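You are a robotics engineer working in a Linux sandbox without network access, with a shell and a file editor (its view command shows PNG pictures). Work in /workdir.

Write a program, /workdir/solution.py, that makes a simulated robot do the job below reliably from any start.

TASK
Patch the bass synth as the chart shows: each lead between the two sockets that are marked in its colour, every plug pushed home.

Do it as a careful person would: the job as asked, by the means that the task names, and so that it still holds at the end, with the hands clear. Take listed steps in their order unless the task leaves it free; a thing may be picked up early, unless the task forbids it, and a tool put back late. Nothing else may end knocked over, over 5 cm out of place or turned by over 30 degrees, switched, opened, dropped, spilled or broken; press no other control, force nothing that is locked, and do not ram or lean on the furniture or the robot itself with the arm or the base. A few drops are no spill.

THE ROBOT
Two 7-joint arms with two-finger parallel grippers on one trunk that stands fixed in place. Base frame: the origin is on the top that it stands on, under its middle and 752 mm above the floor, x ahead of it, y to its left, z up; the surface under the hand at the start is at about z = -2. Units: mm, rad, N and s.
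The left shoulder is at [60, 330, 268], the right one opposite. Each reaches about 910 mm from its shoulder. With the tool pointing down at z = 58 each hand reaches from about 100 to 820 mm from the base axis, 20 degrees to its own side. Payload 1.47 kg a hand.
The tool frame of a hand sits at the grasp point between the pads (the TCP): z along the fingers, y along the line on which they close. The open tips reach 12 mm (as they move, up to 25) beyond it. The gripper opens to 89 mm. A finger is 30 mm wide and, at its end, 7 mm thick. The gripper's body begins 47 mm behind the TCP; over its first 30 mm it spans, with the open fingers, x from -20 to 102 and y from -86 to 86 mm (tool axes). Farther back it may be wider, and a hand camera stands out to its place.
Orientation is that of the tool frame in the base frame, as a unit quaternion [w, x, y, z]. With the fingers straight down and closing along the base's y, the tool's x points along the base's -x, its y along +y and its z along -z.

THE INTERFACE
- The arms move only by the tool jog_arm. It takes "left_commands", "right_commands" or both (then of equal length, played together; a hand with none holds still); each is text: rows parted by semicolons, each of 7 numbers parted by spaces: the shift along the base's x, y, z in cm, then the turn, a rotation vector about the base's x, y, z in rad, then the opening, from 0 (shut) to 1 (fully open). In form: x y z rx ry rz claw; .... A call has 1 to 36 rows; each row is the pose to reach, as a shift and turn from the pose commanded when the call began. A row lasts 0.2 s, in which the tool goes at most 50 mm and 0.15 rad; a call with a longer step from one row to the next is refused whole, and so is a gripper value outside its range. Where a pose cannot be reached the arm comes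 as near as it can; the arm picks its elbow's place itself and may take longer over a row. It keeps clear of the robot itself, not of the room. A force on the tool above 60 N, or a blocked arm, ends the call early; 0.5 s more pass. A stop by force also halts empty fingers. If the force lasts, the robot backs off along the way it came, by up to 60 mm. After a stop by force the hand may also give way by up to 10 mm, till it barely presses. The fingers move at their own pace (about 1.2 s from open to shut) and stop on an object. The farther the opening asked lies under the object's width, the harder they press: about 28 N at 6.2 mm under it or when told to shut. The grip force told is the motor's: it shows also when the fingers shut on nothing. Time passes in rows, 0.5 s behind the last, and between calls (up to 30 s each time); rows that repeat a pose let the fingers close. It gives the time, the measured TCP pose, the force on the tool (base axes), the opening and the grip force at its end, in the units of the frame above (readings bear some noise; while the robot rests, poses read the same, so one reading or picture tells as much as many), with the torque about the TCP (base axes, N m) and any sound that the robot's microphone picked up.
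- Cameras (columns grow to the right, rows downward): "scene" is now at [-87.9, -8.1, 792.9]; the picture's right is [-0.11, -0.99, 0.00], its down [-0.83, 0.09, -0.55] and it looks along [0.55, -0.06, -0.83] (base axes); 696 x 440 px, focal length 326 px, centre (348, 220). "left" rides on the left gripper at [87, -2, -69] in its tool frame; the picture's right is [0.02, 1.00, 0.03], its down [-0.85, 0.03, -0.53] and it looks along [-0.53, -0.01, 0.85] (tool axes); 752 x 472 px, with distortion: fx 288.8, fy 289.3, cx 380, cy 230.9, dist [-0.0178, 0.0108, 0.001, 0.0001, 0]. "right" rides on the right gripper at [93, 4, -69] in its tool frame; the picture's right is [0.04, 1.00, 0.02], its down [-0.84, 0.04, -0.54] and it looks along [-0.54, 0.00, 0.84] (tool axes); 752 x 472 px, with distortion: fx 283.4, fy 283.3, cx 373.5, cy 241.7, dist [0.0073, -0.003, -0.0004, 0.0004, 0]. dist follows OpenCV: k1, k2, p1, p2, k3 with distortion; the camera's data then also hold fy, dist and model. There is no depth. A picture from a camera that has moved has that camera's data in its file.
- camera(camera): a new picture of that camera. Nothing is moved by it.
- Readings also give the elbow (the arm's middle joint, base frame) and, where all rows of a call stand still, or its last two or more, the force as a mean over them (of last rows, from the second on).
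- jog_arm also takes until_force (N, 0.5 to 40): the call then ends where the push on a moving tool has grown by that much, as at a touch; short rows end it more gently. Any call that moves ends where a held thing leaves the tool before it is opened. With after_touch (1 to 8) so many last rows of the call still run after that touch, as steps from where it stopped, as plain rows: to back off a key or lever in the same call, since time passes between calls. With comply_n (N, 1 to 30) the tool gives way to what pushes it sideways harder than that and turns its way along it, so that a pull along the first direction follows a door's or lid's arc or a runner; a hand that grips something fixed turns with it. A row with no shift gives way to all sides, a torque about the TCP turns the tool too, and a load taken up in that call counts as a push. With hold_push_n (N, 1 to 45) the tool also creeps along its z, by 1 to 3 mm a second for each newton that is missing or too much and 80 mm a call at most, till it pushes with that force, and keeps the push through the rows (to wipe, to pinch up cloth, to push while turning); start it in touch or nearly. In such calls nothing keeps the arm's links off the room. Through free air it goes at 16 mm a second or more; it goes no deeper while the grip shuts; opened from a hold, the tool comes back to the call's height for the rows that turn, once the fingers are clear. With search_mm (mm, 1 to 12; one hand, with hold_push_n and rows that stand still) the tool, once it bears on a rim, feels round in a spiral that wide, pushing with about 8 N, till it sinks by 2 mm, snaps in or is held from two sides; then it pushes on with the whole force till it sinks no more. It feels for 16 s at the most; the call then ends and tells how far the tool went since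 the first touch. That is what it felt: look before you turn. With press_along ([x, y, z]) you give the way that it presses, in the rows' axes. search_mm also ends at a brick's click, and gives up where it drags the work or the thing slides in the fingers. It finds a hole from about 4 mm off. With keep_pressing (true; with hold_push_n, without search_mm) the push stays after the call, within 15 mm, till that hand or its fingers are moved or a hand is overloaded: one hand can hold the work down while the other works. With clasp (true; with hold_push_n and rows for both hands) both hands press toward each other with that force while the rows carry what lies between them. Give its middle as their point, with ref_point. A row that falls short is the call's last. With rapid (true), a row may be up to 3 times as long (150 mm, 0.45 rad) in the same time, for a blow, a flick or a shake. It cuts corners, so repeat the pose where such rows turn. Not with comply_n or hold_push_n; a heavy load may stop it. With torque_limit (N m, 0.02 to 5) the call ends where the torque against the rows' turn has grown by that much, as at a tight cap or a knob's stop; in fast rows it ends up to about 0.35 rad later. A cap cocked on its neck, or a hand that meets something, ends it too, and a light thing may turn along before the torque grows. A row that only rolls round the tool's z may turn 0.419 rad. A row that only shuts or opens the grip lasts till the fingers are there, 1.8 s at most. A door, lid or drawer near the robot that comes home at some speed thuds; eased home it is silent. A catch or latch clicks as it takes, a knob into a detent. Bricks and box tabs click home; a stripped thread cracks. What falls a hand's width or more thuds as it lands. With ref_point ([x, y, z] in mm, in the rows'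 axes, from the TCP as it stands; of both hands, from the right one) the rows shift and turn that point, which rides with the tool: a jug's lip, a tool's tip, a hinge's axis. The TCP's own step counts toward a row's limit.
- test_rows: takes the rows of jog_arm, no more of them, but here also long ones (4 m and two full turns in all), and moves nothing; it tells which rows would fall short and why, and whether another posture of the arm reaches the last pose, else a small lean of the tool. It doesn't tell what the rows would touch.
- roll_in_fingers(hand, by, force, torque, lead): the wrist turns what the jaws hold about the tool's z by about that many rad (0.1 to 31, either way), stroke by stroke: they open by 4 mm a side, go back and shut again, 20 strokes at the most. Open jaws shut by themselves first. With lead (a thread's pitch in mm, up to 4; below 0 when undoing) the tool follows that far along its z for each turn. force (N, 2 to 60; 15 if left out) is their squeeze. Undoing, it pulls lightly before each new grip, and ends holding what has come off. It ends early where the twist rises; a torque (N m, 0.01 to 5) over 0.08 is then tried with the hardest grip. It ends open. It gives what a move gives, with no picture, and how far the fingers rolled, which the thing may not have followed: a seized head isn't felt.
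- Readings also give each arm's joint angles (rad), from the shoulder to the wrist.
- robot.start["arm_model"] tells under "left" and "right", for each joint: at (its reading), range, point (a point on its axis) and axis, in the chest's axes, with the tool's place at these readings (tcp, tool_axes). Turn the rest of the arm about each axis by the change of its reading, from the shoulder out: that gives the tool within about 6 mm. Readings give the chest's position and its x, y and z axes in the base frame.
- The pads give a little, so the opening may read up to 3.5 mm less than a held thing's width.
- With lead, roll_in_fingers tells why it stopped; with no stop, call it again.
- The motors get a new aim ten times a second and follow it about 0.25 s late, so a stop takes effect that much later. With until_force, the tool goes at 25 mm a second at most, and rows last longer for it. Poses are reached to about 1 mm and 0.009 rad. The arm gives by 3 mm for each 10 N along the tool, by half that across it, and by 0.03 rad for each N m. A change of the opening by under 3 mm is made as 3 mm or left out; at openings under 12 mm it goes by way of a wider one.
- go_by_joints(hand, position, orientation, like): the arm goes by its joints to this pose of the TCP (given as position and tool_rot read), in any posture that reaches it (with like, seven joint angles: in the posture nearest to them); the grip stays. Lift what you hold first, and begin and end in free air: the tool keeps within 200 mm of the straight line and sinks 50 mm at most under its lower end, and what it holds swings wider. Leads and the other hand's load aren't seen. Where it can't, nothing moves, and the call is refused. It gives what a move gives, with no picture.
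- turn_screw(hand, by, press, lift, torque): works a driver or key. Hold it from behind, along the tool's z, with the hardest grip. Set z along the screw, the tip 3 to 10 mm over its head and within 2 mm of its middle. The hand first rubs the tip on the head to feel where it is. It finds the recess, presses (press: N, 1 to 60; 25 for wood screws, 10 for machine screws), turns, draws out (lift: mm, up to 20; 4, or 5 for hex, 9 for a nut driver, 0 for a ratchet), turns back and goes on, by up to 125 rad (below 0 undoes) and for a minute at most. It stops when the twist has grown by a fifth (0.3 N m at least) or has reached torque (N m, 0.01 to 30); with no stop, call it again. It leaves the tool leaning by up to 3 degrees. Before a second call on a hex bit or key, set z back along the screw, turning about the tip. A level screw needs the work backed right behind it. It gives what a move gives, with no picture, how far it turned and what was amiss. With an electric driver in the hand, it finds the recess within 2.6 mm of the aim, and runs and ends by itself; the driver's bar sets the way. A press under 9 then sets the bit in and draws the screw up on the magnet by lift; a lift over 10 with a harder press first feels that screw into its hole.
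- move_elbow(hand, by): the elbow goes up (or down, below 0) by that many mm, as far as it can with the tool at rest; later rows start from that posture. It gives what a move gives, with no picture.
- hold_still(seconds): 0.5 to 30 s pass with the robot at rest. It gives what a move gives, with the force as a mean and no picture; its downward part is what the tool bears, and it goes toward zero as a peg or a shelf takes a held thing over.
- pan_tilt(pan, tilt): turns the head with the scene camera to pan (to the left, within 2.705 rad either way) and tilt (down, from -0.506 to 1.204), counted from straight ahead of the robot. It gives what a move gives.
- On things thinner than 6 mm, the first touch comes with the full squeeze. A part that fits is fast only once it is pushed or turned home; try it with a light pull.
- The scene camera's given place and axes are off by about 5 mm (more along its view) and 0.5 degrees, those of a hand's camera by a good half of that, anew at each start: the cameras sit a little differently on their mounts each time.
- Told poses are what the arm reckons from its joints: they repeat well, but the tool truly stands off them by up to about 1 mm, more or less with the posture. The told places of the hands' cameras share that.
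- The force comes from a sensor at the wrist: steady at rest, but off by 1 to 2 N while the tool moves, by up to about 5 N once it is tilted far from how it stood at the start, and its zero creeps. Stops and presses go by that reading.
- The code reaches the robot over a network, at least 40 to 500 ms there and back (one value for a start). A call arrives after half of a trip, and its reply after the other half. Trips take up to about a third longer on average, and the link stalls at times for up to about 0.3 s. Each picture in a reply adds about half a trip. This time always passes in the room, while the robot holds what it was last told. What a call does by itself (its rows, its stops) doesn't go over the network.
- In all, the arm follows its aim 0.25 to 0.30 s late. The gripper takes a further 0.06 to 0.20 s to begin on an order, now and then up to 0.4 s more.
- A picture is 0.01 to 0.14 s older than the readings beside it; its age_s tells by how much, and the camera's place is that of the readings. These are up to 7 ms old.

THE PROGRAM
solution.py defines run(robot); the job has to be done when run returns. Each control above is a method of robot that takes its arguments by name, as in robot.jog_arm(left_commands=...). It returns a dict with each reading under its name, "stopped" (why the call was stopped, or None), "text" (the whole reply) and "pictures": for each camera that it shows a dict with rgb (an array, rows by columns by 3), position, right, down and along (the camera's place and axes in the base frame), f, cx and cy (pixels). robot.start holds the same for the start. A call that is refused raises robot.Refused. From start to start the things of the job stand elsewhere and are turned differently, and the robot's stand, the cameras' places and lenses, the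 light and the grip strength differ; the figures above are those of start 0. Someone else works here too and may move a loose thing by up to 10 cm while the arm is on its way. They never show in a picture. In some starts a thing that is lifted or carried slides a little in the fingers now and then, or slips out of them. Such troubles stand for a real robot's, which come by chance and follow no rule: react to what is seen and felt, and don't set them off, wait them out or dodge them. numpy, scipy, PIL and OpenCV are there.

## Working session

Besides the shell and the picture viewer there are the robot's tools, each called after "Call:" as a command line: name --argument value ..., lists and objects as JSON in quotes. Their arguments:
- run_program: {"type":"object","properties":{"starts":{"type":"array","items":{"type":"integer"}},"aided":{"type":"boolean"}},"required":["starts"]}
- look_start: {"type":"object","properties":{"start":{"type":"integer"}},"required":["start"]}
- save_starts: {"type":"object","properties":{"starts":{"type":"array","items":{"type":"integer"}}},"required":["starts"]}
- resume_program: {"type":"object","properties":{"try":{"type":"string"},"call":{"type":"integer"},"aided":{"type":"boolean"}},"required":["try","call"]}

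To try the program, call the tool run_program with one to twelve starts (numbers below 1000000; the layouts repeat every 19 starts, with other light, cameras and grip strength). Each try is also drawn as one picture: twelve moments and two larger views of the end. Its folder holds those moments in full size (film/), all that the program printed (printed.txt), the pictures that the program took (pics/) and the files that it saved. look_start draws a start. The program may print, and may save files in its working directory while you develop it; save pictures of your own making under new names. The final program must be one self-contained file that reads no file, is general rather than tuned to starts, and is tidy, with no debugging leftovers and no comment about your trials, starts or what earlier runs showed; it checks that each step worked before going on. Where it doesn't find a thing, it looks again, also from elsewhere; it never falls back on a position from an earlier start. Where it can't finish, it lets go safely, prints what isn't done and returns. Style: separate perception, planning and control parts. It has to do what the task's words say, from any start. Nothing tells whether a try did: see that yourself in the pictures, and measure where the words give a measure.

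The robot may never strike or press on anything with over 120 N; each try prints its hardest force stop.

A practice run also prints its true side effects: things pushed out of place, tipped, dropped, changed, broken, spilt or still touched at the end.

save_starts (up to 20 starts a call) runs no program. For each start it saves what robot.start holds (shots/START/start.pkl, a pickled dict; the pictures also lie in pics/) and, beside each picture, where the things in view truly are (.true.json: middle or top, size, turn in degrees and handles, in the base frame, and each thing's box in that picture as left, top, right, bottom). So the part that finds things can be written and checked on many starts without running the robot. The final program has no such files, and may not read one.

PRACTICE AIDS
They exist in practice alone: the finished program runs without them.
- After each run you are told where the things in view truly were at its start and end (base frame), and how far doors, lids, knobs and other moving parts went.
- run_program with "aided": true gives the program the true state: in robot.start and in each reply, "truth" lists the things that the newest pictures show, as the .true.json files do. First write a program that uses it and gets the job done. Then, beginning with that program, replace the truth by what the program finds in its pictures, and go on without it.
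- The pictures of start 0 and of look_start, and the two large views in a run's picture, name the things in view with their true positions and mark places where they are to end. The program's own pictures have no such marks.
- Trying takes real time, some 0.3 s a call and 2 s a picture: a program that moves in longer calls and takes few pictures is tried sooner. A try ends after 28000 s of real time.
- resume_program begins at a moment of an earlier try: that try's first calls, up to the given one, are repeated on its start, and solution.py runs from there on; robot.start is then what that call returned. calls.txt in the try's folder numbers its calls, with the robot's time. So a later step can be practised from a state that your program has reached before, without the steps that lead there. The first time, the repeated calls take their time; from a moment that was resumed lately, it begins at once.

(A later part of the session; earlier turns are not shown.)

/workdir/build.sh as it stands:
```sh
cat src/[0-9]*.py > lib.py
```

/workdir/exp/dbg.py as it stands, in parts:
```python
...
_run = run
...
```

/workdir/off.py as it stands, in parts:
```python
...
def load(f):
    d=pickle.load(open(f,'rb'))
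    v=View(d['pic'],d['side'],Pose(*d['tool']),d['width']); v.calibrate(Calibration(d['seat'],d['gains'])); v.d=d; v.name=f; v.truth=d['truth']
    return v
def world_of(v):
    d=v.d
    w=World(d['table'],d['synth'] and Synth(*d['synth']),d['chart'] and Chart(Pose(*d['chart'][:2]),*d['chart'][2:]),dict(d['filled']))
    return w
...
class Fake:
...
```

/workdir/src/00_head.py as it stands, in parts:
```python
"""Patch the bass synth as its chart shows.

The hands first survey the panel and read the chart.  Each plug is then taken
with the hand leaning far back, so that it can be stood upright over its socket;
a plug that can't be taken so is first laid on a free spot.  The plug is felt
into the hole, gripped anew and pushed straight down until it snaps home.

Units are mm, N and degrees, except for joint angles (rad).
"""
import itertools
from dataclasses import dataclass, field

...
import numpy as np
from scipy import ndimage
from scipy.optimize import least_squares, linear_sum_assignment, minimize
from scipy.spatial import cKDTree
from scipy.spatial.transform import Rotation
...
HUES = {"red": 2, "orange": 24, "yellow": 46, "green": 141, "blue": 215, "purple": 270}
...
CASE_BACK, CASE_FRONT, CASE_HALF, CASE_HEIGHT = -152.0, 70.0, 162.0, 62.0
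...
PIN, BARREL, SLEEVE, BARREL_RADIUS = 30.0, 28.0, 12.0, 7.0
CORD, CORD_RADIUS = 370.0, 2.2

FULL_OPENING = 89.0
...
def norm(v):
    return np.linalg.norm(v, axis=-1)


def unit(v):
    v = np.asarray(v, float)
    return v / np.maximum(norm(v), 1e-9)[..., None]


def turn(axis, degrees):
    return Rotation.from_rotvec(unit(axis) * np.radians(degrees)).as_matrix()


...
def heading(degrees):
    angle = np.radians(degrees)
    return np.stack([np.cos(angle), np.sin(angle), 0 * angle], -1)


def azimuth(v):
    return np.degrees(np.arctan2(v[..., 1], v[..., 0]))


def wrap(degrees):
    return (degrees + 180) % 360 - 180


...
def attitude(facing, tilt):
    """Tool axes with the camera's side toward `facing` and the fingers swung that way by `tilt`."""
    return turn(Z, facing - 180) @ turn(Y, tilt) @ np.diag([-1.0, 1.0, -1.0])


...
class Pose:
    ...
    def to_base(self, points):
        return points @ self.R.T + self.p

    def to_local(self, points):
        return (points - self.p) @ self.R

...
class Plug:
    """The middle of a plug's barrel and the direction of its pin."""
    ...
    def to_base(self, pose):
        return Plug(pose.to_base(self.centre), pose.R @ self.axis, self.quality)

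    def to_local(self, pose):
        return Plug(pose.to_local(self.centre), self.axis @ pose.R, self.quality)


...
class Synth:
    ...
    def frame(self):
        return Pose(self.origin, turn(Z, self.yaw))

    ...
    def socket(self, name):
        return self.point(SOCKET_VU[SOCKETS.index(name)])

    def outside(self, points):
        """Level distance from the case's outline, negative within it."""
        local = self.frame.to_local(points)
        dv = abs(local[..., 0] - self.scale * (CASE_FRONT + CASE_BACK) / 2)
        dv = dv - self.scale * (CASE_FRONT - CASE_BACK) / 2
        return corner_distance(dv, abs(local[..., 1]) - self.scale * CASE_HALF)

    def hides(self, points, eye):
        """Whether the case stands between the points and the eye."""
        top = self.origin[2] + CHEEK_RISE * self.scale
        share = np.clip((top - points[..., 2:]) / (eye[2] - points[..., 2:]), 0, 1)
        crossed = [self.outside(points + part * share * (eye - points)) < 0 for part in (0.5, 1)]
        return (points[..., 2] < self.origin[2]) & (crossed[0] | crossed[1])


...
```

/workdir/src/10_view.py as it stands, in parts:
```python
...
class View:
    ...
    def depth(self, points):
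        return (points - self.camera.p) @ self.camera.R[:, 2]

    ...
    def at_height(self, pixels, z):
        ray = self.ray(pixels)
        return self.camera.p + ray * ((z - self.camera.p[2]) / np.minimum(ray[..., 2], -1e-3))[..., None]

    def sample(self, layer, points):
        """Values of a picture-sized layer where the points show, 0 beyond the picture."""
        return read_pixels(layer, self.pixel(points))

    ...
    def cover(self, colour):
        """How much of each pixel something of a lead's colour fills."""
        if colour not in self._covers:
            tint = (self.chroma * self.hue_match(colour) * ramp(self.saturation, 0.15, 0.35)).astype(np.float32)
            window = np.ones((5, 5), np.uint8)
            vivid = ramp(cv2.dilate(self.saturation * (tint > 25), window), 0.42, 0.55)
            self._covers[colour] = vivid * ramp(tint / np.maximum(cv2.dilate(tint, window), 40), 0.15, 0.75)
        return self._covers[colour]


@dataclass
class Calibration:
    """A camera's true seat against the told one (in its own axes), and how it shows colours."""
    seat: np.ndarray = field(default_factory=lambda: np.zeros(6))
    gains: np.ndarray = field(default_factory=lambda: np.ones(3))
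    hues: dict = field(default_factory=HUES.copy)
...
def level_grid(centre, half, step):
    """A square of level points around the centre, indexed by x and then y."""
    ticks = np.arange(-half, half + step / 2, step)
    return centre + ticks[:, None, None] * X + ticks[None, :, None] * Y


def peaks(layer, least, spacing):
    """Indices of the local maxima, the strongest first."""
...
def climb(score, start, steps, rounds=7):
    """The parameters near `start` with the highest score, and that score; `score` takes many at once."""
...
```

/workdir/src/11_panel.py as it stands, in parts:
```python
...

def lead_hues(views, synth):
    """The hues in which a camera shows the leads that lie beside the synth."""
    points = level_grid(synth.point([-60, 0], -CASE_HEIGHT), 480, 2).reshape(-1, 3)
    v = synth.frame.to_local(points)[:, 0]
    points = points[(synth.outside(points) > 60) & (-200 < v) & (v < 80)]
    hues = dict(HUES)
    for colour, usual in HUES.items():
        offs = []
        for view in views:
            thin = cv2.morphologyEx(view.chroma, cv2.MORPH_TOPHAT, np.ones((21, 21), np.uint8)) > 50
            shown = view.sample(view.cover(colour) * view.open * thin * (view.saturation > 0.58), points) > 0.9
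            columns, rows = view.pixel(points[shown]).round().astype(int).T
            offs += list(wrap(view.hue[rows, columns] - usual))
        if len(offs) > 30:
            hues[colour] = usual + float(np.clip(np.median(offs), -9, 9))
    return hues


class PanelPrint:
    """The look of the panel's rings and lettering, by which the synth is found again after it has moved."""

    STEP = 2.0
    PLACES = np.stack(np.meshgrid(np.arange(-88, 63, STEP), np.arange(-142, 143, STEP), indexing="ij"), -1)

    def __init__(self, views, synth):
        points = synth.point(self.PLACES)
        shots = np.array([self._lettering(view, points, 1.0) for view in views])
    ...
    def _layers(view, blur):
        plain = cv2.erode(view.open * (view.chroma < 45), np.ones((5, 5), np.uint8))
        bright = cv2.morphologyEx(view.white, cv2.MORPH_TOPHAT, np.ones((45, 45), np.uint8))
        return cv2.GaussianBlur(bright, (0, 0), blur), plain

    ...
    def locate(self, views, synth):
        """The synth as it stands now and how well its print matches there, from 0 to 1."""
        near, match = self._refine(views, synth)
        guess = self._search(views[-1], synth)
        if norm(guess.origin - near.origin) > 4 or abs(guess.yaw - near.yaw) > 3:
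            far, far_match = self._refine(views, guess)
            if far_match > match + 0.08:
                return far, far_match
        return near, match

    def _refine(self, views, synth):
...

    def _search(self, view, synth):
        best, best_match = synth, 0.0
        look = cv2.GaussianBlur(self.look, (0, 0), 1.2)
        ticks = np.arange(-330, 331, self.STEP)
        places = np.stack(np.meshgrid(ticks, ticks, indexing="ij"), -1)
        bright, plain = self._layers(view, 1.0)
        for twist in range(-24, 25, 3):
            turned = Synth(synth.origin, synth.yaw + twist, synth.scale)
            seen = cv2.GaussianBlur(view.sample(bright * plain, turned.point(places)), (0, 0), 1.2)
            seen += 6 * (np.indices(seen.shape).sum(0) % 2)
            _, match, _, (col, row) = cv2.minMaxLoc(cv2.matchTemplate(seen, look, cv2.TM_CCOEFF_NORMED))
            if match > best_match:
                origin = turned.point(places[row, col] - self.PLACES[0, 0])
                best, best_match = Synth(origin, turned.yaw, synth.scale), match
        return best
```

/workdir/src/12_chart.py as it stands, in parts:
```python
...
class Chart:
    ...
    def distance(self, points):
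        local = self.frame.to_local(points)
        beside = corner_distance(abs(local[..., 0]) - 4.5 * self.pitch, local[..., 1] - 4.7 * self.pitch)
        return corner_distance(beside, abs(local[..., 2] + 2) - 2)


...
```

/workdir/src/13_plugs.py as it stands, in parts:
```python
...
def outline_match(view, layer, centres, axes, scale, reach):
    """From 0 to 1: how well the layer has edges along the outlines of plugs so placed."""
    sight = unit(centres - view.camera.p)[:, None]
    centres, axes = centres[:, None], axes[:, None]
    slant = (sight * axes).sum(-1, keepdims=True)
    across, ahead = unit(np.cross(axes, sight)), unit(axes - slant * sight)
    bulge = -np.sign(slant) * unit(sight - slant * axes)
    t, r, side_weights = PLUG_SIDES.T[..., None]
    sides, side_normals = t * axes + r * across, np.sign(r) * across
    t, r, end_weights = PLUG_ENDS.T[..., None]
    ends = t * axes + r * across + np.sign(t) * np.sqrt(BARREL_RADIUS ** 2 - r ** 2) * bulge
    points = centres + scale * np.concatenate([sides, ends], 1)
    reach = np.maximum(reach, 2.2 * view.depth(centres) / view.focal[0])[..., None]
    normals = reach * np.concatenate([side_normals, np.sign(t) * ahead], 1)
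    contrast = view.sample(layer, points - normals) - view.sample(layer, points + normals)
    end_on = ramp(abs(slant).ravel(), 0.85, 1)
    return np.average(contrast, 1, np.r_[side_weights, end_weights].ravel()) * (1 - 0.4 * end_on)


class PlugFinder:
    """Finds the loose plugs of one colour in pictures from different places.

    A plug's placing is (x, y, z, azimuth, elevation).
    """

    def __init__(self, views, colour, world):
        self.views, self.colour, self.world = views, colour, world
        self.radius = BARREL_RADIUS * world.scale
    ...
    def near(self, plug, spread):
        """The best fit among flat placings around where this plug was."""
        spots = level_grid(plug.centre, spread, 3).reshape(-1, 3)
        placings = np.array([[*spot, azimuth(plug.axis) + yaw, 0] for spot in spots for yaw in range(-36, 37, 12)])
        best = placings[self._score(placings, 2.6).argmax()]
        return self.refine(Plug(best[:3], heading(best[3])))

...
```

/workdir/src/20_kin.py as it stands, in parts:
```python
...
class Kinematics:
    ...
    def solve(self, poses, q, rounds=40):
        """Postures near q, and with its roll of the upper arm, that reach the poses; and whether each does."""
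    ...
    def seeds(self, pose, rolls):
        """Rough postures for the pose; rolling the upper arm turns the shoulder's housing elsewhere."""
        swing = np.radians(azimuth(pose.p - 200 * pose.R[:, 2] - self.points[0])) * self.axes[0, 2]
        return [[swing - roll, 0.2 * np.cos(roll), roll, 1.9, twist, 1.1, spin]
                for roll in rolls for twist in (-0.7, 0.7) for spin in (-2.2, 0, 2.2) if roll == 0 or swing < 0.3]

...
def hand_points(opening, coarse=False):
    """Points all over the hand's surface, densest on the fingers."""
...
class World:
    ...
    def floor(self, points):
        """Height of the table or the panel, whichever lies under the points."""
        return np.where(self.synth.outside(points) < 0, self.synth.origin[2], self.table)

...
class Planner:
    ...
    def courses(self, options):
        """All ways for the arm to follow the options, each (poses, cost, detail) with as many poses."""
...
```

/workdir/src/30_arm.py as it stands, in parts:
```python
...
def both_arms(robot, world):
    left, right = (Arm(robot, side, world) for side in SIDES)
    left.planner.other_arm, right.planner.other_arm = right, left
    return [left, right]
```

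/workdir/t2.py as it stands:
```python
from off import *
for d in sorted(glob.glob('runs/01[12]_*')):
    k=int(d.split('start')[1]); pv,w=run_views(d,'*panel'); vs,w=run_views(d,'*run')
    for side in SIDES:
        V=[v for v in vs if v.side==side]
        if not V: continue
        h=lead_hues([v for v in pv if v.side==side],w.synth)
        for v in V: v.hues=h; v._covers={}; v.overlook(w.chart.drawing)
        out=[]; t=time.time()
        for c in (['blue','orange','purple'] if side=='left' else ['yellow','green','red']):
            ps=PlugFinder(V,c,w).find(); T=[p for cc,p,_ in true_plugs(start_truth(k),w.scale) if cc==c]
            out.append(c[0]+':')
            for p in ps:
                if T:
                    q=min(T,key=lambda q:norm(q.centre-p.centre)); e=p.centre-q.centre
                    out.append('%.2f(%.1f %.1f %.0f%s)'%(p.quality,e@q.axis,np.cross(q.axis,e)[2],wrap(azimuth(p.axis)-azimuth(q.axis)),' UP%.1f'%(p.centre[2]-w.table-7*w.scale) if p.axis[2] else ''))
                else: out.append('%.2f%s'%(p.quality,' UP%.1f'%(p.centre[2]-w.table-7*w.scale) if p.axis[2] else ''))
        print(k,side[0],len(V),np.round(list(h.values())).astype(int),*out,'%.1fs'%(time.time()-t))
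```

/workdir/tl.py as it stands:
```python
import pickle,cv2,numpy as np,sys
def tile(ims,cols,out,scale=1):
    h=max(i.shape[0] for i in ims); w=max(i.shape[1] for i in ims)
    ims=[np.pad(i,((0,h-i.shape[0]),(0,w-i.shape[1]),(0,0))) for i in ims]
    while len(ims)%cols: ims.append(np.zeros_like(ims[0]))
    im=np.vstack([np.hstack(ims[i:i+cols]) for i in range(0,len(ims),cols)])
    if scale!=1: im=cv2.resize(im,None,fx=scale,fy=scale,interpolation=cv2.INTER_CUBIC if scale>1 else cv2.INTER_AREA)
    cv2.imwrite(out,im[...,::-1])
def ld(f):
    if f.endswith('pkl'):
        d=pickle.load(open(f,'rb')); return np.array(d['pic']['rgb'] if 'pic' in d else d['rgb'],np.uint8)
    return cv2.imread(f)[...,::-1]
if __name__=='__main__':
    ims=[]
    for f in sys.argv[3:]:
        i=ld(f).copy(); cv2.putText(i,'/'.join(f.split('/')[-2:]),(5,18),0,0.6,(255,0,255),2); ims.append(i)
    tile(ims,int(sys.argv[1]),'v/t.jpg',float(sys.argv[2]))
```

View /workdir/v/t.jpg

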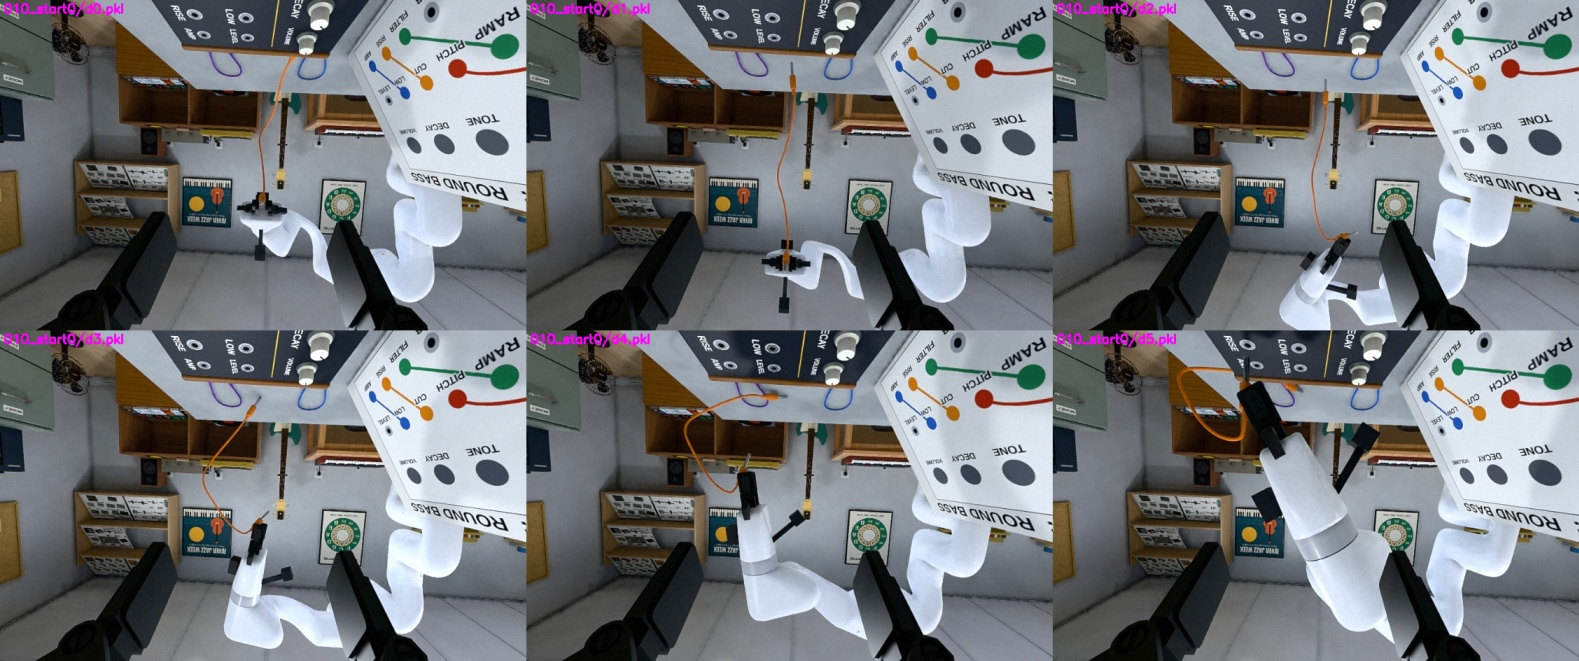

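```bash
cd /workdir && cat >> off.py <<'EOF'
def worlds():
    import os
    if os.path.exists('v/worlds.pkl'): D=pickle.load(open('v/worlds.pkl','rb'))
    else:
        D={}
        for d in sorted(glob.glob('runs/01[12]_*')):
            f=sorted(glob.glob(d+'/v*_run.pkl'))
            if f:
                x=pickle.load(open(f[0],'rb')); D[int(d.split('start')[1])]={k:x[k] for k in ('table','synth','chart','filled')}
        pickle.dump(D,open('v/worlds.pkl','wb'))
    class V: pass
    out={}
    for k in sorted(D):
        v=V(); v.d=D[k]; out[k]=world_of(v)
    return out
def fake_arms(k,w):
    arms=both_arms(Fake(k),w)
    for a in arms:
        pose=Pose(np.array([320.,480*a.sign,340]),attitude(0,0))
        q,ok=a.kinematics.solve([pose]*6,np.array(a.kinematics.seeds(pose,(0,))))
        a.q,a.pose=q[ok][0],pose
    return arms
EOF
cat > t3.py <<'EOF'
from off import *
W=worlds(); S=hand_points(20)
held=Plug(np.array([-4,0,12.])+8*np.array([np.sin(np.radians(33)),0,np.cos(np.radians(33))]),np.array([np.sin(np.radians(33)),0,np.cos(np.radians(33))]))
order=sys.argv[1].split(',')
for k in map(int,sys.argv[2:]):
    w=W[k]; arms=fake_arms(k,w); print(k,w.synth.origin,'%.0f %.2f'%(w.synth.yaw,w.scale))
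    for c in order:
        socks=sorted(w.chart.patch[c],key=lambda s:-s[1]); line=f'  {c:7s}'
        for arm,sk in zip(arms,socks):
            w.filled.update({s:c for s in socks}); del w.filled[sk]
            opts=[]; row={}
            for f in range(0,240,8):
                R=attitude(arm.sign*f,-33); p=w.synth.socket(sk)+Z*26*w.scale-R@held.centre
                ok=w.distance(Pose(p,R).to_base(S)).min()>7
                row[f]='.' if ok else 'x'
                if ok: opts.append(([Pose(p+Z*120,R),Pose(p,R)],0,f))
            for cs in sorted(arm.planner.courses(opts),key=lambda c:-c.cost):
                row[cs.detail]=('ABCDEFGHIJ' if cs.last[6]>0 else 'abcdefghij')[min(int(cs.cost),9)]
            line+=f' {sk} '+''.join(row.values())
        w.filled.update({s:c for s in socks}); print(line)
EOF
python3 t3.py green,red,purple,orange,yellow,blue 0 1 2 5 7 13; python3 -c "
from off import *
for k,w in worlds().items(): print(k,w.synth.origin,'%.0f %.2f'%(w.synth.yaw,w.scale),w.synth.frame.to_local(w.chart.frame.p),'%.0f'%(azimuth(w.chart.frame.R[:,2])-w.synth.yaw))"
```

```text
0 [528.4 -67.1  59.7] -2 0.99
  green   (1, 4) ....AAAAAAAAAAAAAA.aaaaaaaaaaa (0, 2) AAAAAAAAAAAAAAAAAAAbAaaaaaaaaa
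  red     (0, 3) ..BAAAAAAAAAAAAAA.Aaaaaaaxxxxx (0, 0) AAAAAAAAAAAAAAAAAAaa.Aaaaaaaaa
  purple  (0, 1) ...xxxxxxxxAxxxxxxxxaaaaaxxxxx (1, 1) AAAAAAAAAAAAAAAAAAAA.aaaaaaaaa
  orange  (1, 5) ...AAAAAAAAAAAAAAABbaaaaaxxxxx (0, 4) AAAxxxxxxxxxxxxxxxxxxaaaaaaaaa
  yellow  (1, 2) ......AAAAxxxAAAABaaaaaaaxxxxx (1, 0) AAAAAAAAAAAAAAAAAAAAAaaaaaxxxx
  blue    (1, 6) ..BAAAAAAAAAAAAAAAA.aaaaaxxxxx (0, 5) BAAxxxxxxxxxxxxxxxxxxaaaaaaaaa
1 [525.8  33.2  52.5] -10 0.99
  green   (1, 4) ..CBBAAAAAAAAAAAAAA.aaaaaaaaaa (0, 2) AAAAAAAAAAAAAAAAAAAaaaaaaaaaaa
  red     (0, 3) AAAAAAAAAAAAAAAAAAaaaaaaxxxxxx (0, 0) AAAAAAAAAAAAAAAAAABbAaaaaaaaaa
  purple  (0, 1) AAxxxxxxxxAxxxxxxxxaaaaaxxxxxx (1, 1) .AAAAAAAAAAAAAAAAAaAaaaaaaaaaa
  orange  (1, 5) .DCBBBAAAAAAAAAAAAAaAaaaxxxxxx (0, 4) ..AAxxxxxxxxxxxxxxxxxxaaaaaaaa
  yellow  (1, 2) ...BAAAAAxxxAAAAAA.aaaaaxxxxxx (1, 0) AAAAAAAAAAAAAAAAAAAaaaaaaaaxxx
  blue    (1, 6) .DCBBBAAAAAAAAAAAAAA.aaaxxxxxx (0, 5) ....xxxxxxxxxxxxxxxxxxaaaaaaaa
2 [578.3  58.5  54. ] 4 0.94
  green   (1, 4) ....AAAAAAAAAAAAAAAabaaaaaaaaa (0, 2) ...CBAAAAAAAAAAAAA.aaaaaaaaaaa
  red     (0, 3) .AAAAAAAAAAAAAAAAAA.aaaaaxxxxx (0, 0) ..BAAAAAAAAAAAAAAAA.aaaaaaaaaa
  purple  (0, 1) ...xxxxxxxxxAxxxxxxxxxaaaxxxxx (1, 1) ......BAAAAAAAAAAAAbaaaaaaaaaa
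  orange  (1, 5) ...AAAAAAAAAAAAAAAAA.aaaaxxxxx (0, 4) ..xxxxxxxxxxxxxxxxxxxaaaaaaaaa
  yellow  (1, 2) .....AAAAAAAxAAAAAAbaaaaaxxxxx (1, 0) .....BAAAAAAAAAAAAABaaaaxxxxxx
  blue    (1, 6) ...AAAAAAAAAAAAAAAAAaAaaaxxxxx (0, 5) ..xxxxxxxxxxxxxxxxxxxaaaaaaaa.
5 [548.8 -30.   63.5] 2 1.04
  green   (1, 4) ....AAAAAAAAAAAAAAAbaaaaaaaaaa (0, 2) AAAAAAAAAAAAAAAAAAA.aaaaaaaaaa
  red     (0, 3) ..AAAAAAAAAAAAAAAa.aaaaaaaxxxx (0, 0) AAAAAAAAAAAAAAAAAAAAbaaaaaaaaa
  purple  (0, 1) ....xxxxxxxAAxxxxxxxaaaaaaxxxx (1, 1) ...BAAAAAAAAAAAAAAAa.aaaaaaaaa
  orange  (1, 5) ...AAAAAAAAAAAAAAAA.aaaaaaxxxx (0, 4) .BBxxxxxxxxxxxxxxxxxaaaaaaaaaa
  yellow  (1, 2) ......AAAAxxxxAAAAbaaaaaaaxxxx (1, 0) ..BAAAAAAAAAAAAAAAAA.aaaaaxxxx
  blue    (1, 6) ..AAAAAAAAAAAAAAAAA.Aaaaaaxxxx (0, 5) ..Cxxxxxxxxxxxxxxxxxaaaaaaaaaa
7 [ 548.5 -130.9   63.5] -4 1.03
  green   (1, 4) ......BAAAAAAAAAAAbaaaaaaaaaab (0, 2) AAAAAAAAAAAAAAAAAAAAAaaaaaaaaa
  red     (0, 3) .....AAAAAAAAAAAAbaaaaaaaxxxxx (0, 0) AAAAAAAAAAAAAAAAAAAAAbAaaaaaaa
  purple  (0, 1) ...xxxxxxxAAxxxxxxxxaaaaaxxxxx (1, 1) AAAAAAAAAAAAAAAAAAAAA.aaaaaaaa
  orange  (1, 5) ......AAAAAAAAAAAAbaaaaaaxxxxx (0, 4) AAAAxxxxxxxxxxxxxxxxxaaaaaaaaa
  yellow  (1, 2) ........BAxxxAAAAbaaaaaaaxxxxx (1, 0) AAAAAAAAAAAAAAAAAAAAAAaaaaxxxx
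  blue    (1, 6) .....AAAAAAAAAAAAABaaaaaaxxxxx (0, 5) AAAAxxxxxxxxxxxxxxxxxaaaaaaaaa
0 [528.4 -67.1  59.7] -2 0.99 [-249.9   64.4   17.5] 7
1 [525.8  33.2  52.5] -10 0.99 [-281.8  -42.5   19.3] 16
2 [578.3  58.5  54. ] 4 0.94 [-294.9  -67.    20.8] -3
3 [549.3 -24.1  64.1] -0 1.01 [-279.8  -38.8   17.2] 4
4 [504.1  86.9  57.9] -5 1.05 [-259.8  -97.6   17.7] 5
5 [548.8 -30.   63.5] 2 1.04 [-293.1   20.    15.8] 10
7 [ 548.5 -130.9   63.5] -4 1.03 [-282.   101.9   17.8] -0
8 [489.4 148.1  59.1] -8 0.97 [-231.3 -144.1   22. ] 16
9 [549.9 -16.8  57. ] -9 0.99 [-308.3  -41.5   17.6] 3
10 [538.2   1.1  56.7] 10 1.03 [-283.8   40.7   16. ] -5
11 [ 474.  -166.3   50.6] -10 0.94 [-269.3  119.3   21.6] 8
14 [534.3  72.4  57.9] -5 0.96 [-258.4 -128.2   21.8] 6Traceback (most recent call last):
  File "/workdir/t3.py", line 6, in <module>
    w=W[k]; arms=fake_arms(k,w); print(k,w.synth.origin,'%.0f %.2f'%(w.synth.yaw,w.scale))
      ~^^^
KeyError: 13
```

```bash
cd /workdir && cp -r src src_old1 && python3 - <<'EOF'
import re
def sub(f,a,b,n=1):
    s=open(f).read(); assert a in s,(f,a); open(f,'w').write(s.replace(a,b,n))
s=open('src/00_head.py').read()
s='''"""Patch the bass synth as its chart shows.

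The hands first survey the panel and read the chart.  For each lead, one hand
then picks up a plug and lifts it until the other plug hangs free.  The second
hand takes that one out of the air and feels it into its socket; the first hand
does the same with its own.  Once both plugs stand, they are pushed home.

Units are mm, N and degrees, except for joint angles (rad).
"""'''+s[s.index('\nimport itertools'):]
s=s.replace(', minimize','').replace('from scipy import ndimage\n','from scipy import ndimage\nfrom scipy.linalg import block_diag\n')
s=s.replace('CORD, CORD_RADIUS = 370.0, 2.2\n','CORD, DETENT = 375.0, 12.0\n')
s=s.replace('''    def outside(self, points):''','''    def upright(self, name, gap):
        """A plug over the named socket, with that gap under its barrel."""
        return Plug(self.socket(name) + (gap + self.scale * BARREL / 2) * Z, -Z)

    def outside(self, points):''')
open('src/00_head.py','w').write(s)

sub('src/10_view.py','''        return self._covers[colour]
''','''        return self._covers[colour]

    def leads(self):
        """How much of each pixel any lead fills."""
        if "any" not in self._covers:
            self._covers["any"] = np.max([self.cover(colour) for colour in HUES], 0)
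        return self._covers["any"]
''')

s=open('src/11_panel.py').read()
a=s.index('def lead_hues'); b=s.index('class PanelPrint')
s=s[:a]+'''def lead_points(view, colour, synth):
    """Points of the table beside the synth where something thin shows in a lead's colour."""
    points = level_grid(synth.point([-60, 0], -CASE_HEIGHT), 480, 2).reshape(-1, 3)
    v = synth.frame.to_local(points)[:, 0]
    points = points[(synth.outside(points) > 60) & (-200 < v) & (v < 80)]
    thin = cv2.morphologyEx(view.chroma, cv2.MORPH_TOPHAT, np.ones((21, 21), np.uint8)) > 50
    return points[view.sample(view.cover(colour) * view.open * thin * (view.saturation > 0.58), points) > 0.9]


def lead_hues(views, synth):
    """The hues in which a camera shows the leads that lie beside the synth."""
    hues = dict(HUES)
    for colour, usual in HUES.items():
        offs = []
        for view in views:
            columns, rows = view.pixel(lead_points(view, colour, synth)).round().astype(int).T
            offs += list(wrap(view.hue[rows, columns] - usual))
        if len(offs) > 30:
            hues[colour] = usual + float(np.clip(np.median(offs), -9, 9))
    return hues


'''+s[b:]
s=s.replace('''        guess = self._search(views[-1], synth)
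        if norm(guess.origin - near.origin) > 4 or abs(guess.yaw - near.yaw) > 3:
            far, far_match = self._refine(views, guess)
            if far_match > match + 0.08:
                return far, far_match
        return near, match
''','''        if match < 0.8:
            far, far_match = self._refine(views, self._search(views, synth))
            if far_match > max(match + 0.1, 0.72):
                return far, far_match
        return near, match
''')
s=s.replace('def _search(self, view, synth):','def _search(self, views, synth):').replace('''        bright, plain = self._layers(view, 1.0)
        for twist''','''        layers = [np.multiply(*self._layers(view, 1.0)) for view in views]
        for twist''').replace('''            seen = cv2.GaussianBlur(view.sample(bright * plain, turned.point(places)), (0, 0), 1.2)
            seen += 6 * (np.indices(seen.shape).sum(0) % 2)
''','''            seen = np.max([view.sample(layer, turned.point(places)) for view, layer in zip(views, layers)], 0)
            seen = cv2.GaussianBlur(seen, (0, 0), 1.2)
            seen += 6 * (np.indices(seen.shape).sum(0) % 2)
''')
open('src/11_panel.py','w').write(s)

s=open('src/13_plugs.py').read()
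s=s[:s.index('class PlugFinder')]+'''def slanting(yaw, rise):
    return heading(yaw) * np.cos(np.radians(rise)) + Z * np.sin(np.radians(rise))


def square_to(axis):
    """Two directions square to the axis and to each other."""
    return np.linalg.svd(axis[None])[2][1:]


class PlugFinder:
    """Finds plugs of one colour by fitting their outline to one or more pictures.

    A placing is a plug's centre and axis in one row.
    """

    def __init__(self, views, colour, world):
        self.views, self.colour, self.world = views, colour, world
        self.radius = BARREL_RADIUS * world.scale
        self.layers = [cv2.GaussianBlur(view.cover(colour), (0, 0), 0.8) for view in views]

    def lying(self):
        """The plugs that lie about, the clearest first."""
        plugs = []
        for view in self.views:
            for pixel in self._thick_spots(view):
                if all(norm(view.pixel(plug.centre) - pixel) > 16 * view.focal[0] / view.depth(plug.centre)
                       for plug in plugs):
                    plug = self._settle(self._along_ray(view, pixel))
                    if plug.quality > 0.6 and self.world.distance(plug.centre) > 3:
                        plugs.append(plug)
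        for plug in plugs:
            plug.quality -= 0.15 * (self._seen(plug.centre[None]).sum() < 2)
        plugs.sort(key=lambda plug: -plug.quality)
        return [plug for k, plug in enumerate(plugs) if all(norm(plug.centre - p.centre) > 11 for p in plugs[:k])]

    def again(self, plug):
        """A lying plug seen from nearer by."""
        axes = [turn(Z, yaw) @ plug.axis for yaw in range(-24, 25, 8)]
        plug = self._best(level_grid(plug.centre, 8, 2).reshape(-1, 3), axes)
        return self._polish(plug, [X, Y], [0.06 * np.cross(Z, plug.axis)])

    def hanging(self, around):
        """A plug that hangs on its cord near that point."""
        points = (level_grid(around, 100, 2.5)[..., None, :] + np.arange(-70, 71, 2.5)[:, None] * Z).reshape(-1, 3)
        for view in self.views:
            size = view.sample(self._thickness(view), points) * view.depth(points) / view.focal[0] / self.radius
            points = points[(0.6 < size) & (size < 1.6)]
        axes = [-Z] + [slanting(yaw, -76) for yaw in range(0, 360, 60)]
        plug = self._best(np.vstack([around, points[::1 + len(points) // 3000]]), axes)
        return self._polish(plug, np.eye(3), 0.08 * square_to(plug.axis))

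    def shifted(self, plug, directions, spans):
        """A plug that can only have shifted along the directions, by up to the spans."""
        shifts = np.array(list(itertools.product(*[np.arange(-span, span + 0.1) for span in spans])))
        return self._polish(self._best(plug.centre + shifts @ directions, [plug.axis]), 0.4 * np.array(directions))

    def _seen(self, points):
        return np.array([(view.sample(view.open, points) > 0.5) & ~self.world.synth.hides(points, view.camera.p)
                         for view in self.views])

    def _score(self, placings, reach):
        centres, axes = placings[:, :3], unit(placings[:, 3:])
        seen = self._seen(centres)
        matches = [outline_match(view, layer, centres, axes, self.world.scale, reach)
                   for view, layer in zip(self.views, self.layers)]
        afloat = centres[:, 2] > self.world.floor(centres) + self.radius + 5
        return (matches * seen).sum(0) / np.maximum(seen.sum(0), 1 + afloat * (len(self.views) > 1))

    def _best(self, centres, axes):
        placings = np.array([[*centre, *axis] for centre in centres for axis in axes])
        return Plug(*np.split(placings[self._score(placings, 2.6).argmax()], 2))

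    def _polish(self, plug, shifts, swings=np.zeros((0, 3))):
        """The best fit that steps of the centre and of the axis along the given vectors lead to."""
        start, steps = np.r_[plug.centre, plug.axis], block_diag(shifts, swings)
        counts, _ = climb(lambda x: self._score(start + x @ steps, 1.9) + self._score(start + x @ steps, 0.7),
                          np.zeros(len(steps)), np.ones(len(steps)), 5)
        best = start + counts @ steps
        return Plug(best[:3], unit(best[3:]), self._score(best[None], 1.9)[0])

    def _settle(self, plug):
        """The best fit near this plug; it is taken to lie flat unless another placing fits clearly better."""
        if self._seen(plug.centre[None]).sum() > 1:
            plug = self._polish(plug, np.diag([1.5, 1.5, 2.5]), 0.14 * square_to(plug.axis))
        flat = Plug(np.r_[plug.centre[:2], self.world.floor(plug.centre) + self.radius], heading(azimuth(plug.axis)))
        flat = self._polish(flat, [2 * X, 2 * Y], [0.1 * np.cross(Z, flat.axis)])
        return flat if flat.quality > plug.quality - 0.04 or plug.centre[2] < flat.centre[2] + 3 else plug

    def _thickness(self, view):
        mask = (view.cover(self.colour) * view.open > 0.5).astype(np.uint8)
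        return cv2.GaussianBlur(cv2.distanceTransform(mask, cv2.DIST_L2, cv2.DIST_MASK_PRECISE), (0, 0), 1)

    def _thick_spots(self, view):
        """Pixels where the colour is too wide for a cord."""
        thickness, spots = self._thickness(view), []
        for row, col in peaks(thickness[20:-20, 20:-20], 2.5, 10) + 20:
            point = view.at_height([col, row], self.world.table + self.radius)
            size = thickness[row, col] * view.depth(point) / view.focal[0] / self.radius
            if 0.62 < size < 2 and self.world.synth.outside(point) < 560 and point[0] > 120:
                spots.append((-view.chroma[row, col], col, row))
        return [np.array(spot[1:]) for spot in sorted(spots)[:14]]

    def _along_ray(self, view, pixel):
        """The best of many placings along the ray through a pixel."""
        levels = self.world.table + self.radius + np.arange(0, 140, CASE_HEIGHT * self.world.scale / 16)
        centres = np.array([view.at_height(pixel, z) for z in levels])
        filled = np.array([other.sample(layer, centres) > 0.5 for other, layer in zip(self.views, self.layers)])
        likely = (filled | ~self._seen(centres)).all(0) & (self.world.distance(centres) > 0)
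        likely[0] = True
        axes = [slanting(yaw, rise) for yaw in range(0, 360, 15) for rise in (0, 30, -30, -65)]
        placings = np.array([[*(centre + shift * axis), *axis]
                             for centre in centres[likely] for axis in axes for shift in (-7, -3.5, 0, 3.5, 7)])
        return Plug(*np.split(placings[self._score(placings, 2.6).argmax()], 2))


def finger_room(views, plug):
    """The opening with which the fingers come down on the least cord beside a lying plug, and how much that is."""
    across = heading(azimuth(plug.axis) + 90)
    choices = []
    for opening, drawback in ((28, 0), (22, 0.02), (36, 0.03), (44, 0.06)):
        sides = np.outer([1, -1], opening / 2 + np.arange(-1, 10)).reshape(-1, 1, 1)
        points = plug.centre - 3 * Z + sides * across + np.arange(-16, 15, 2)[:, None] * plug.axis
        choices.append((drawback + np.min([view.sample(view.leads(), points) for view in views], 0).mean(), opening))
    return min(choices)[::-1]
'''
s=s.replace('reach = np.maximum(reach, 2.2 * view.depth(centres) / view.focal[0])[..., None]','reach = reach * np.maximum(1, 1.15 * view.depth(centres) / view.focal[0])[..., None]')
open('src/13_plugs.py','w').write(s)
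EOF
sed -i 's/\.find()/.lying()/' t2.py; python3 t2.py
```

```text
1 r 2 [  6  26  48 147 218 269] y: 0.89(-0.2 -0.2 0) 0.88(-0.6 0.3 0) g: 0.91(0.9 0.9 -0) 0.91(-0.0 0.3 -1) r: 0.93(0.1 2.0 -1) 0.92(-0.3 1.8 -0) 2.8s
14 r 2 [  2  25  45 138 212 265] y: 0.92(-0.6 0.1 -0) 0.92(0.1 0.2 1) g: 0.93(-0.4 -0.0 -0) 0.93(-0.1 -0.3 -0) r: 0.95(-0.7 0.8 0) 0.80(-0.7 0.8 0) 2.0s
5 l 2 [  5  28  46 141 215 267] b: 0.93(-0.5 -0.5 -0) 0.92(-0.9 -0.9 -1) o: 0.92(-0.5 -0.2 1) 0.92(-0.6 -0.1 1) p: 0.91 0.90 2.6s
7 l 2 [  3  25  46 135 210 264] b: 0.91(-0.9 -0.3 0) 0.90(-0.6 0.1 1) o: 0.91(-1.4 0.3 0) 0.90(-1.2 -0.2 1) p: 0.89 0.89 5.4s
0 l 2 [  3  26  45 142 214 268] b: 0.93(-0.2 -0.1 -1) 0.93(-0.7 0.0 1) o: 0.92(0.2 -0.2 -0) 0.91(0.0 -0.5 0) p: 0.94 0.93 5.4s
0 r 2 [  6  27  47 145 216 270] y: 0.92(-1.0 -0.1 -0) 0.92(-0.2 -0.3 0) g: 0.95(-0.8 -0.3 1) 0.94(-1.2 -0.3 -0) r: 0.81(-0.3 -0.1 -0) 0.79(-0.6 0.3 0) 1.1s
1 l 2 [  4  26  47 146 217 268] b: 0.92(-0.0 -1.1 0) 0.91(0.5 -0.5 0) o: 0.90(0.1 -1.0 -0) 0.90(0.2 -0.3 0) p: 0.90 0.90 5.5s
1 r 2 [  6  26  48 147 219 269] y: 0.89(-0.2 -0.2 1) 0.89(-0.3 0.1 -0) g: 0.91(0.7 0.8 -0) 0.91(-0.4 0.3 -0) r: 0.93(-0.1 1.9 -1) 0.92(-0.5 1.8 1) 2.5s
10 l 2 [  5  29  47 142 216 269] b: 0.92(-0.6 1.9 0) 0.91(-0.6 1.6 -0) o: 0.90(0.4 1.3 -0) 0.89(0.1 0.1 -0) p: 0.93 0.92 4.6s
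10 r 2 [ -2  21  43 135 212 266] y: 0.90(-2.0 0.5 0) 0.89(-2.0 1.4 0) 0.48(-463.0 -354.7 15) g: 0.92(-2.6 0.9 0) 0.91(-2.0 1.1 0) r: 0.93(-2.0 -0.9 -1) 0.93(-1.5 -0.1 0) 2.5s
11 l 2 [  8  29  49 148 218 271] b: 0.94(-0.8 1.5 0) 0.93(-1.6 0.7 -1) o: 0.93(-0.8 1.1 1) 0.93(-0.8 0.4 -0) p: 0.93 0.93 2.5s
11 r 1 [  1  25  45 141 213 267] y: 0.77(-0.7 -0.4 0) 0.76(-1.0 0.0 -0) 0.63(-383.5 -115.0 -158) 0.58(-365.9 -154.2 101) g: 0.79(-0.5 -1.0 0) 0.79(-0.8 -0.2 0) r: 0.79(-1.6 -0.9 1) 3.0s
2 l 2 [  3  25  44 137 214 267] b: 0.92(-0.6 -1.0 1) 0.91(0.3 -0.8 -0) o: 0.92(-0.3 -0.9 0) 0.91(-0.4 -0.5 1) p: 0.91 0.91 1.2s
2 r 2 [  6  29  47 143 218 269] y: 0.91(0.3 -0.6 -0) 0.91(1.1 -1.6 1) g: 0.93(0.1 -0.6 -0) 0.92(0.3 -0.6 1) r: 0.94(0.9 -0.2 0) 0.93(0.5 -0.2 0) 5.0s
3 l 2 [  2  28  45 137 214 266] b: 0.91(-1.6 0.3 -0) 0.91(-1.2 -0.3 -1) o: 0.91(-0.6 0.3 -1) 0.91(-0.8 -0.2 -0) p: 0.91 0.90 1.2s
3 r 2 [  3  27  47 141 217 268] y: 0.90(-1.8 0.7 1) 0.89(-1.9 1.1 0) g: 0.92(-1.5 0.3 -0) 0.92(-1.9 0.6 0) r: 0.93(-1.3 0.3 0) 0.78(-0.3 0.7 0) 4.5s
4 l 2 [ -3  24  42 133 212 264] b: 0.91(0.0 -1.3 1) 0.91(-0.1 -0.4 -1) o: 0.92(1.1 -0.4 0) 0.92(0.0 0.1 -0) p: 0.93 0.92 1.6s
4 r 2 [ -3  23  45 133 212 264] y: 0.91(-0.7 -0.9 -0) 0.90(-0.3 -1.2 0) g: 0.94(-1.6 -0.1 -1) 0.93(-1.3 -0.6 0) r: 0.81(0.3 0.4 -0) 0.80(-0.3 0.5 1) 4.9s
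8 l 1 [ -2  27  44 135 214 270] b: 0.80(-0.6 -1.4 0) 0.80(-0.5 -0.8 -1) o: 0.80(-0.7 -0.6 0) 0.80(-0.7 -1.1 0) p: 0.80 0.79 2.9s
8 r 2 [  1  21  44 133 213 264] y: 0.93(-0.6 0.4 0) 0.92(-0.0 0.0 -0) g: 0.94(-0.2 0.1 0) 0.93(0.4 0.9 1) r: 0.80(-0.0 0.6 1) 0.80(0.3 1.1 -0) 5.9s
9 l 2 [  7  28  49 148 217 270] b: 0.94(-1.3 -0.9 -0) 0.93(-0.9 -0.5 -0) o: 0.92(-0.4 -1.1 -0) 0.91(-0.5 -0.2 1) p: 0.92 0.92 5.4s
9 r 2 [  6  28  49 147 218 271] y: 0.92(-0.5 0.8 0) 0.91(-1.1 0.5 -0) g: 0.93(-0.9 0.3 -0) 0.92(0.3 0.6 -0) r: 0.94(0.3 0.2 1) 0.94(-0.4 -0.2 1) 1.0s
```

```bash
cd /workdir && cut -c1-330 runs/008_start0/printed.txt | head -50
```

```text
[-0.89  1.02  1.28  1.83 -0.21  1.02 -1.57]
left t=30.0 cmd [543.1  25.1 115.2] got [543.5  25.3 119.8] ang 0.16 F [ 0.3 -0.7  1. ] w 13.6 M [-0.04, -0.04, 0.02]
     ["stopped in row 6 (left hand): the force on the tool changed by as much as was asked; the commanded pose now lies on the row's line, as far along as the tool got"]
left t=35.8 cmd [543.5  25.3 119.8] got [541.9  23.  101. ] ang 2.48 F [-0.2 -1.1  0.9] w 13.6 M [0.01, 0.02, 0.03]
     ['the left tool went since the first touch: [-1.5, -2.0, -18.4]', 'stopped in row 3 (left hand): it sank and bears again, or is held from two sides; the commanded pose is now the measured one']
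left t=37.2 cmd [541.6  22.9  98.5] got [541.9  22.9 101. ] ang 0.11 F [-1.3  0.4  4.4] w 13.6 M [0.04, 0.09, 0.03]
left t=38.7 cmd [541.   23.1  96. ] got [541.8  22.9 100.9] ang 0.36 F [-1.8  1.3  8.1] w 13.6 M [0.07, 0.03, 0.04]
left t=40.1 cmd [540.3  23.6  93.5] got [541.7  22.9 100.8] ang 0.63 F [-1.3  1.5 10.2] w 13.6 M [0.04, 0.0, 0.05]
left t=41.5 cmd [539.7  24.1  91. ] got [541.6  22.9 100.1] ang 0.85 F [-2.7  1.4 13.4] w 13.6 M [-0.02, -0.07, 0.04]
left t=42.9 cmd [538.8  24.6  88.5] got [541.6  22.9 100. ] ang 1.01 F [-2.2  1.5 15.1] w 13.6 M [-0.02, -0.08, 0.04]
left t=44.3 cmd [538.   25.1  86. ] got [541.5  23.1  99.2] ang 1.42 F [-1.7  0.6 17. ] w 13.6 M [-0.11, -0.2, 0.04]
left t=45.7 cmd [537.3  25.4  83.5] got [541.5  23.   99.1] ang 1.60 F [-0.9  0.7 18.9] w 13.6 M [-0.11, -0.21, 0.04]
left t=47.1 cmd [536.8  25.8  81. ] got [541.7  22.7  96.2] ang 1.74 F [-0.3  0.2 18.6] w 13.6 M [-0.1, -0.26, 0.03]
left t=48.5 cmd [536.5  26.   78.5] got [541.7  22.7  95.5] ang 1.87 F [-0.1 -0.4 20.9] w 13.6 M [-0.13, -0.24, 0.03]
left t=50.0 cmd [536.2  26.   76. ] got [542.   22.7  92.2] ang 1.90 F [ 0.5 -1.2 18.5] w 13.6 M [-0.13, -0.32, 0.04]
left t=51.4 cmd [536.   25.9  73.5] got [541.8  22.6  90. ] ang 1.90 F [ 0.8 -1.2 18.1] w 13.6 M [-0.14, -0.32, 0.02]
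left t=52.8 cmd [536.   25.7  71. ] got [541.8  22.7  88.7] ang 1.87 F [-0.3 -0.3 21.7] w 13.6 M [-0.18, -0.32, 0.03]
     ['heard: snap']
left t=54.2 cmd [535.6  25.8  68.5] got [541.7  22.6  88.7] ang 1.95 F [-0.1  0.  25.7] w 13.6 M [0.23, -0.14, 0.1]
left t=55.6 cmd [535.4  25.9  66. ] got [541.7  22.5  88.6] ang 1.94 F [-1.8  1.4 31.2] w 13.6 M [0.09, -0.22, 0.03]
left t=57.0 cmd [534.7  26.4  63.5] got [541.6  22.5  88.6] ang 2.03 F [-1.8  2.5 32.9] w 13.6 M [-0.05, -0.37, -0.03]
left t=58.4 cmd [533.9  27.2  61. ] got [541.5  22.5  88.6] ang 2.29 F [-1.6  1.9 36.7] w 13.6 M [0.03, -0.34, -0.09]
   T [560.0, 12.0, 65.0] -74.0 1 [31.0, 100.0]
   T [459.0, 121.0, 5.0] -110.0 90 [-2.0, 12.0]
left t=61.4 cmd [533.9  27.2  61. ] got [537.7  25.8  89.2] ang 0.87 F [ 4.8 -3.4  2.2] w 13.6 M [-0.06, -0.25, 0.03]
left t=63.3 cmd [537.7  25.8  89.2] got [537.7  25.8  89.1] ang 0.00 F [-0.1  0.   0.2] w 27.5 M [0.0, 0.01, 0.01]
left t=64.7 cmd [509.8  43.3 159.4] got [505.6  44.8 155. ] ang 0.97 F [-0.2  0.   0.2] w 27.5 M [-0.01, 0.01, 0.02]
   T [555.0, 15.0, 65.0] -74.0 1 [30.0, 100.0]
   T [459.0, 121.0, 5.0] -109.0 90 [-2.0, 12.0]
```

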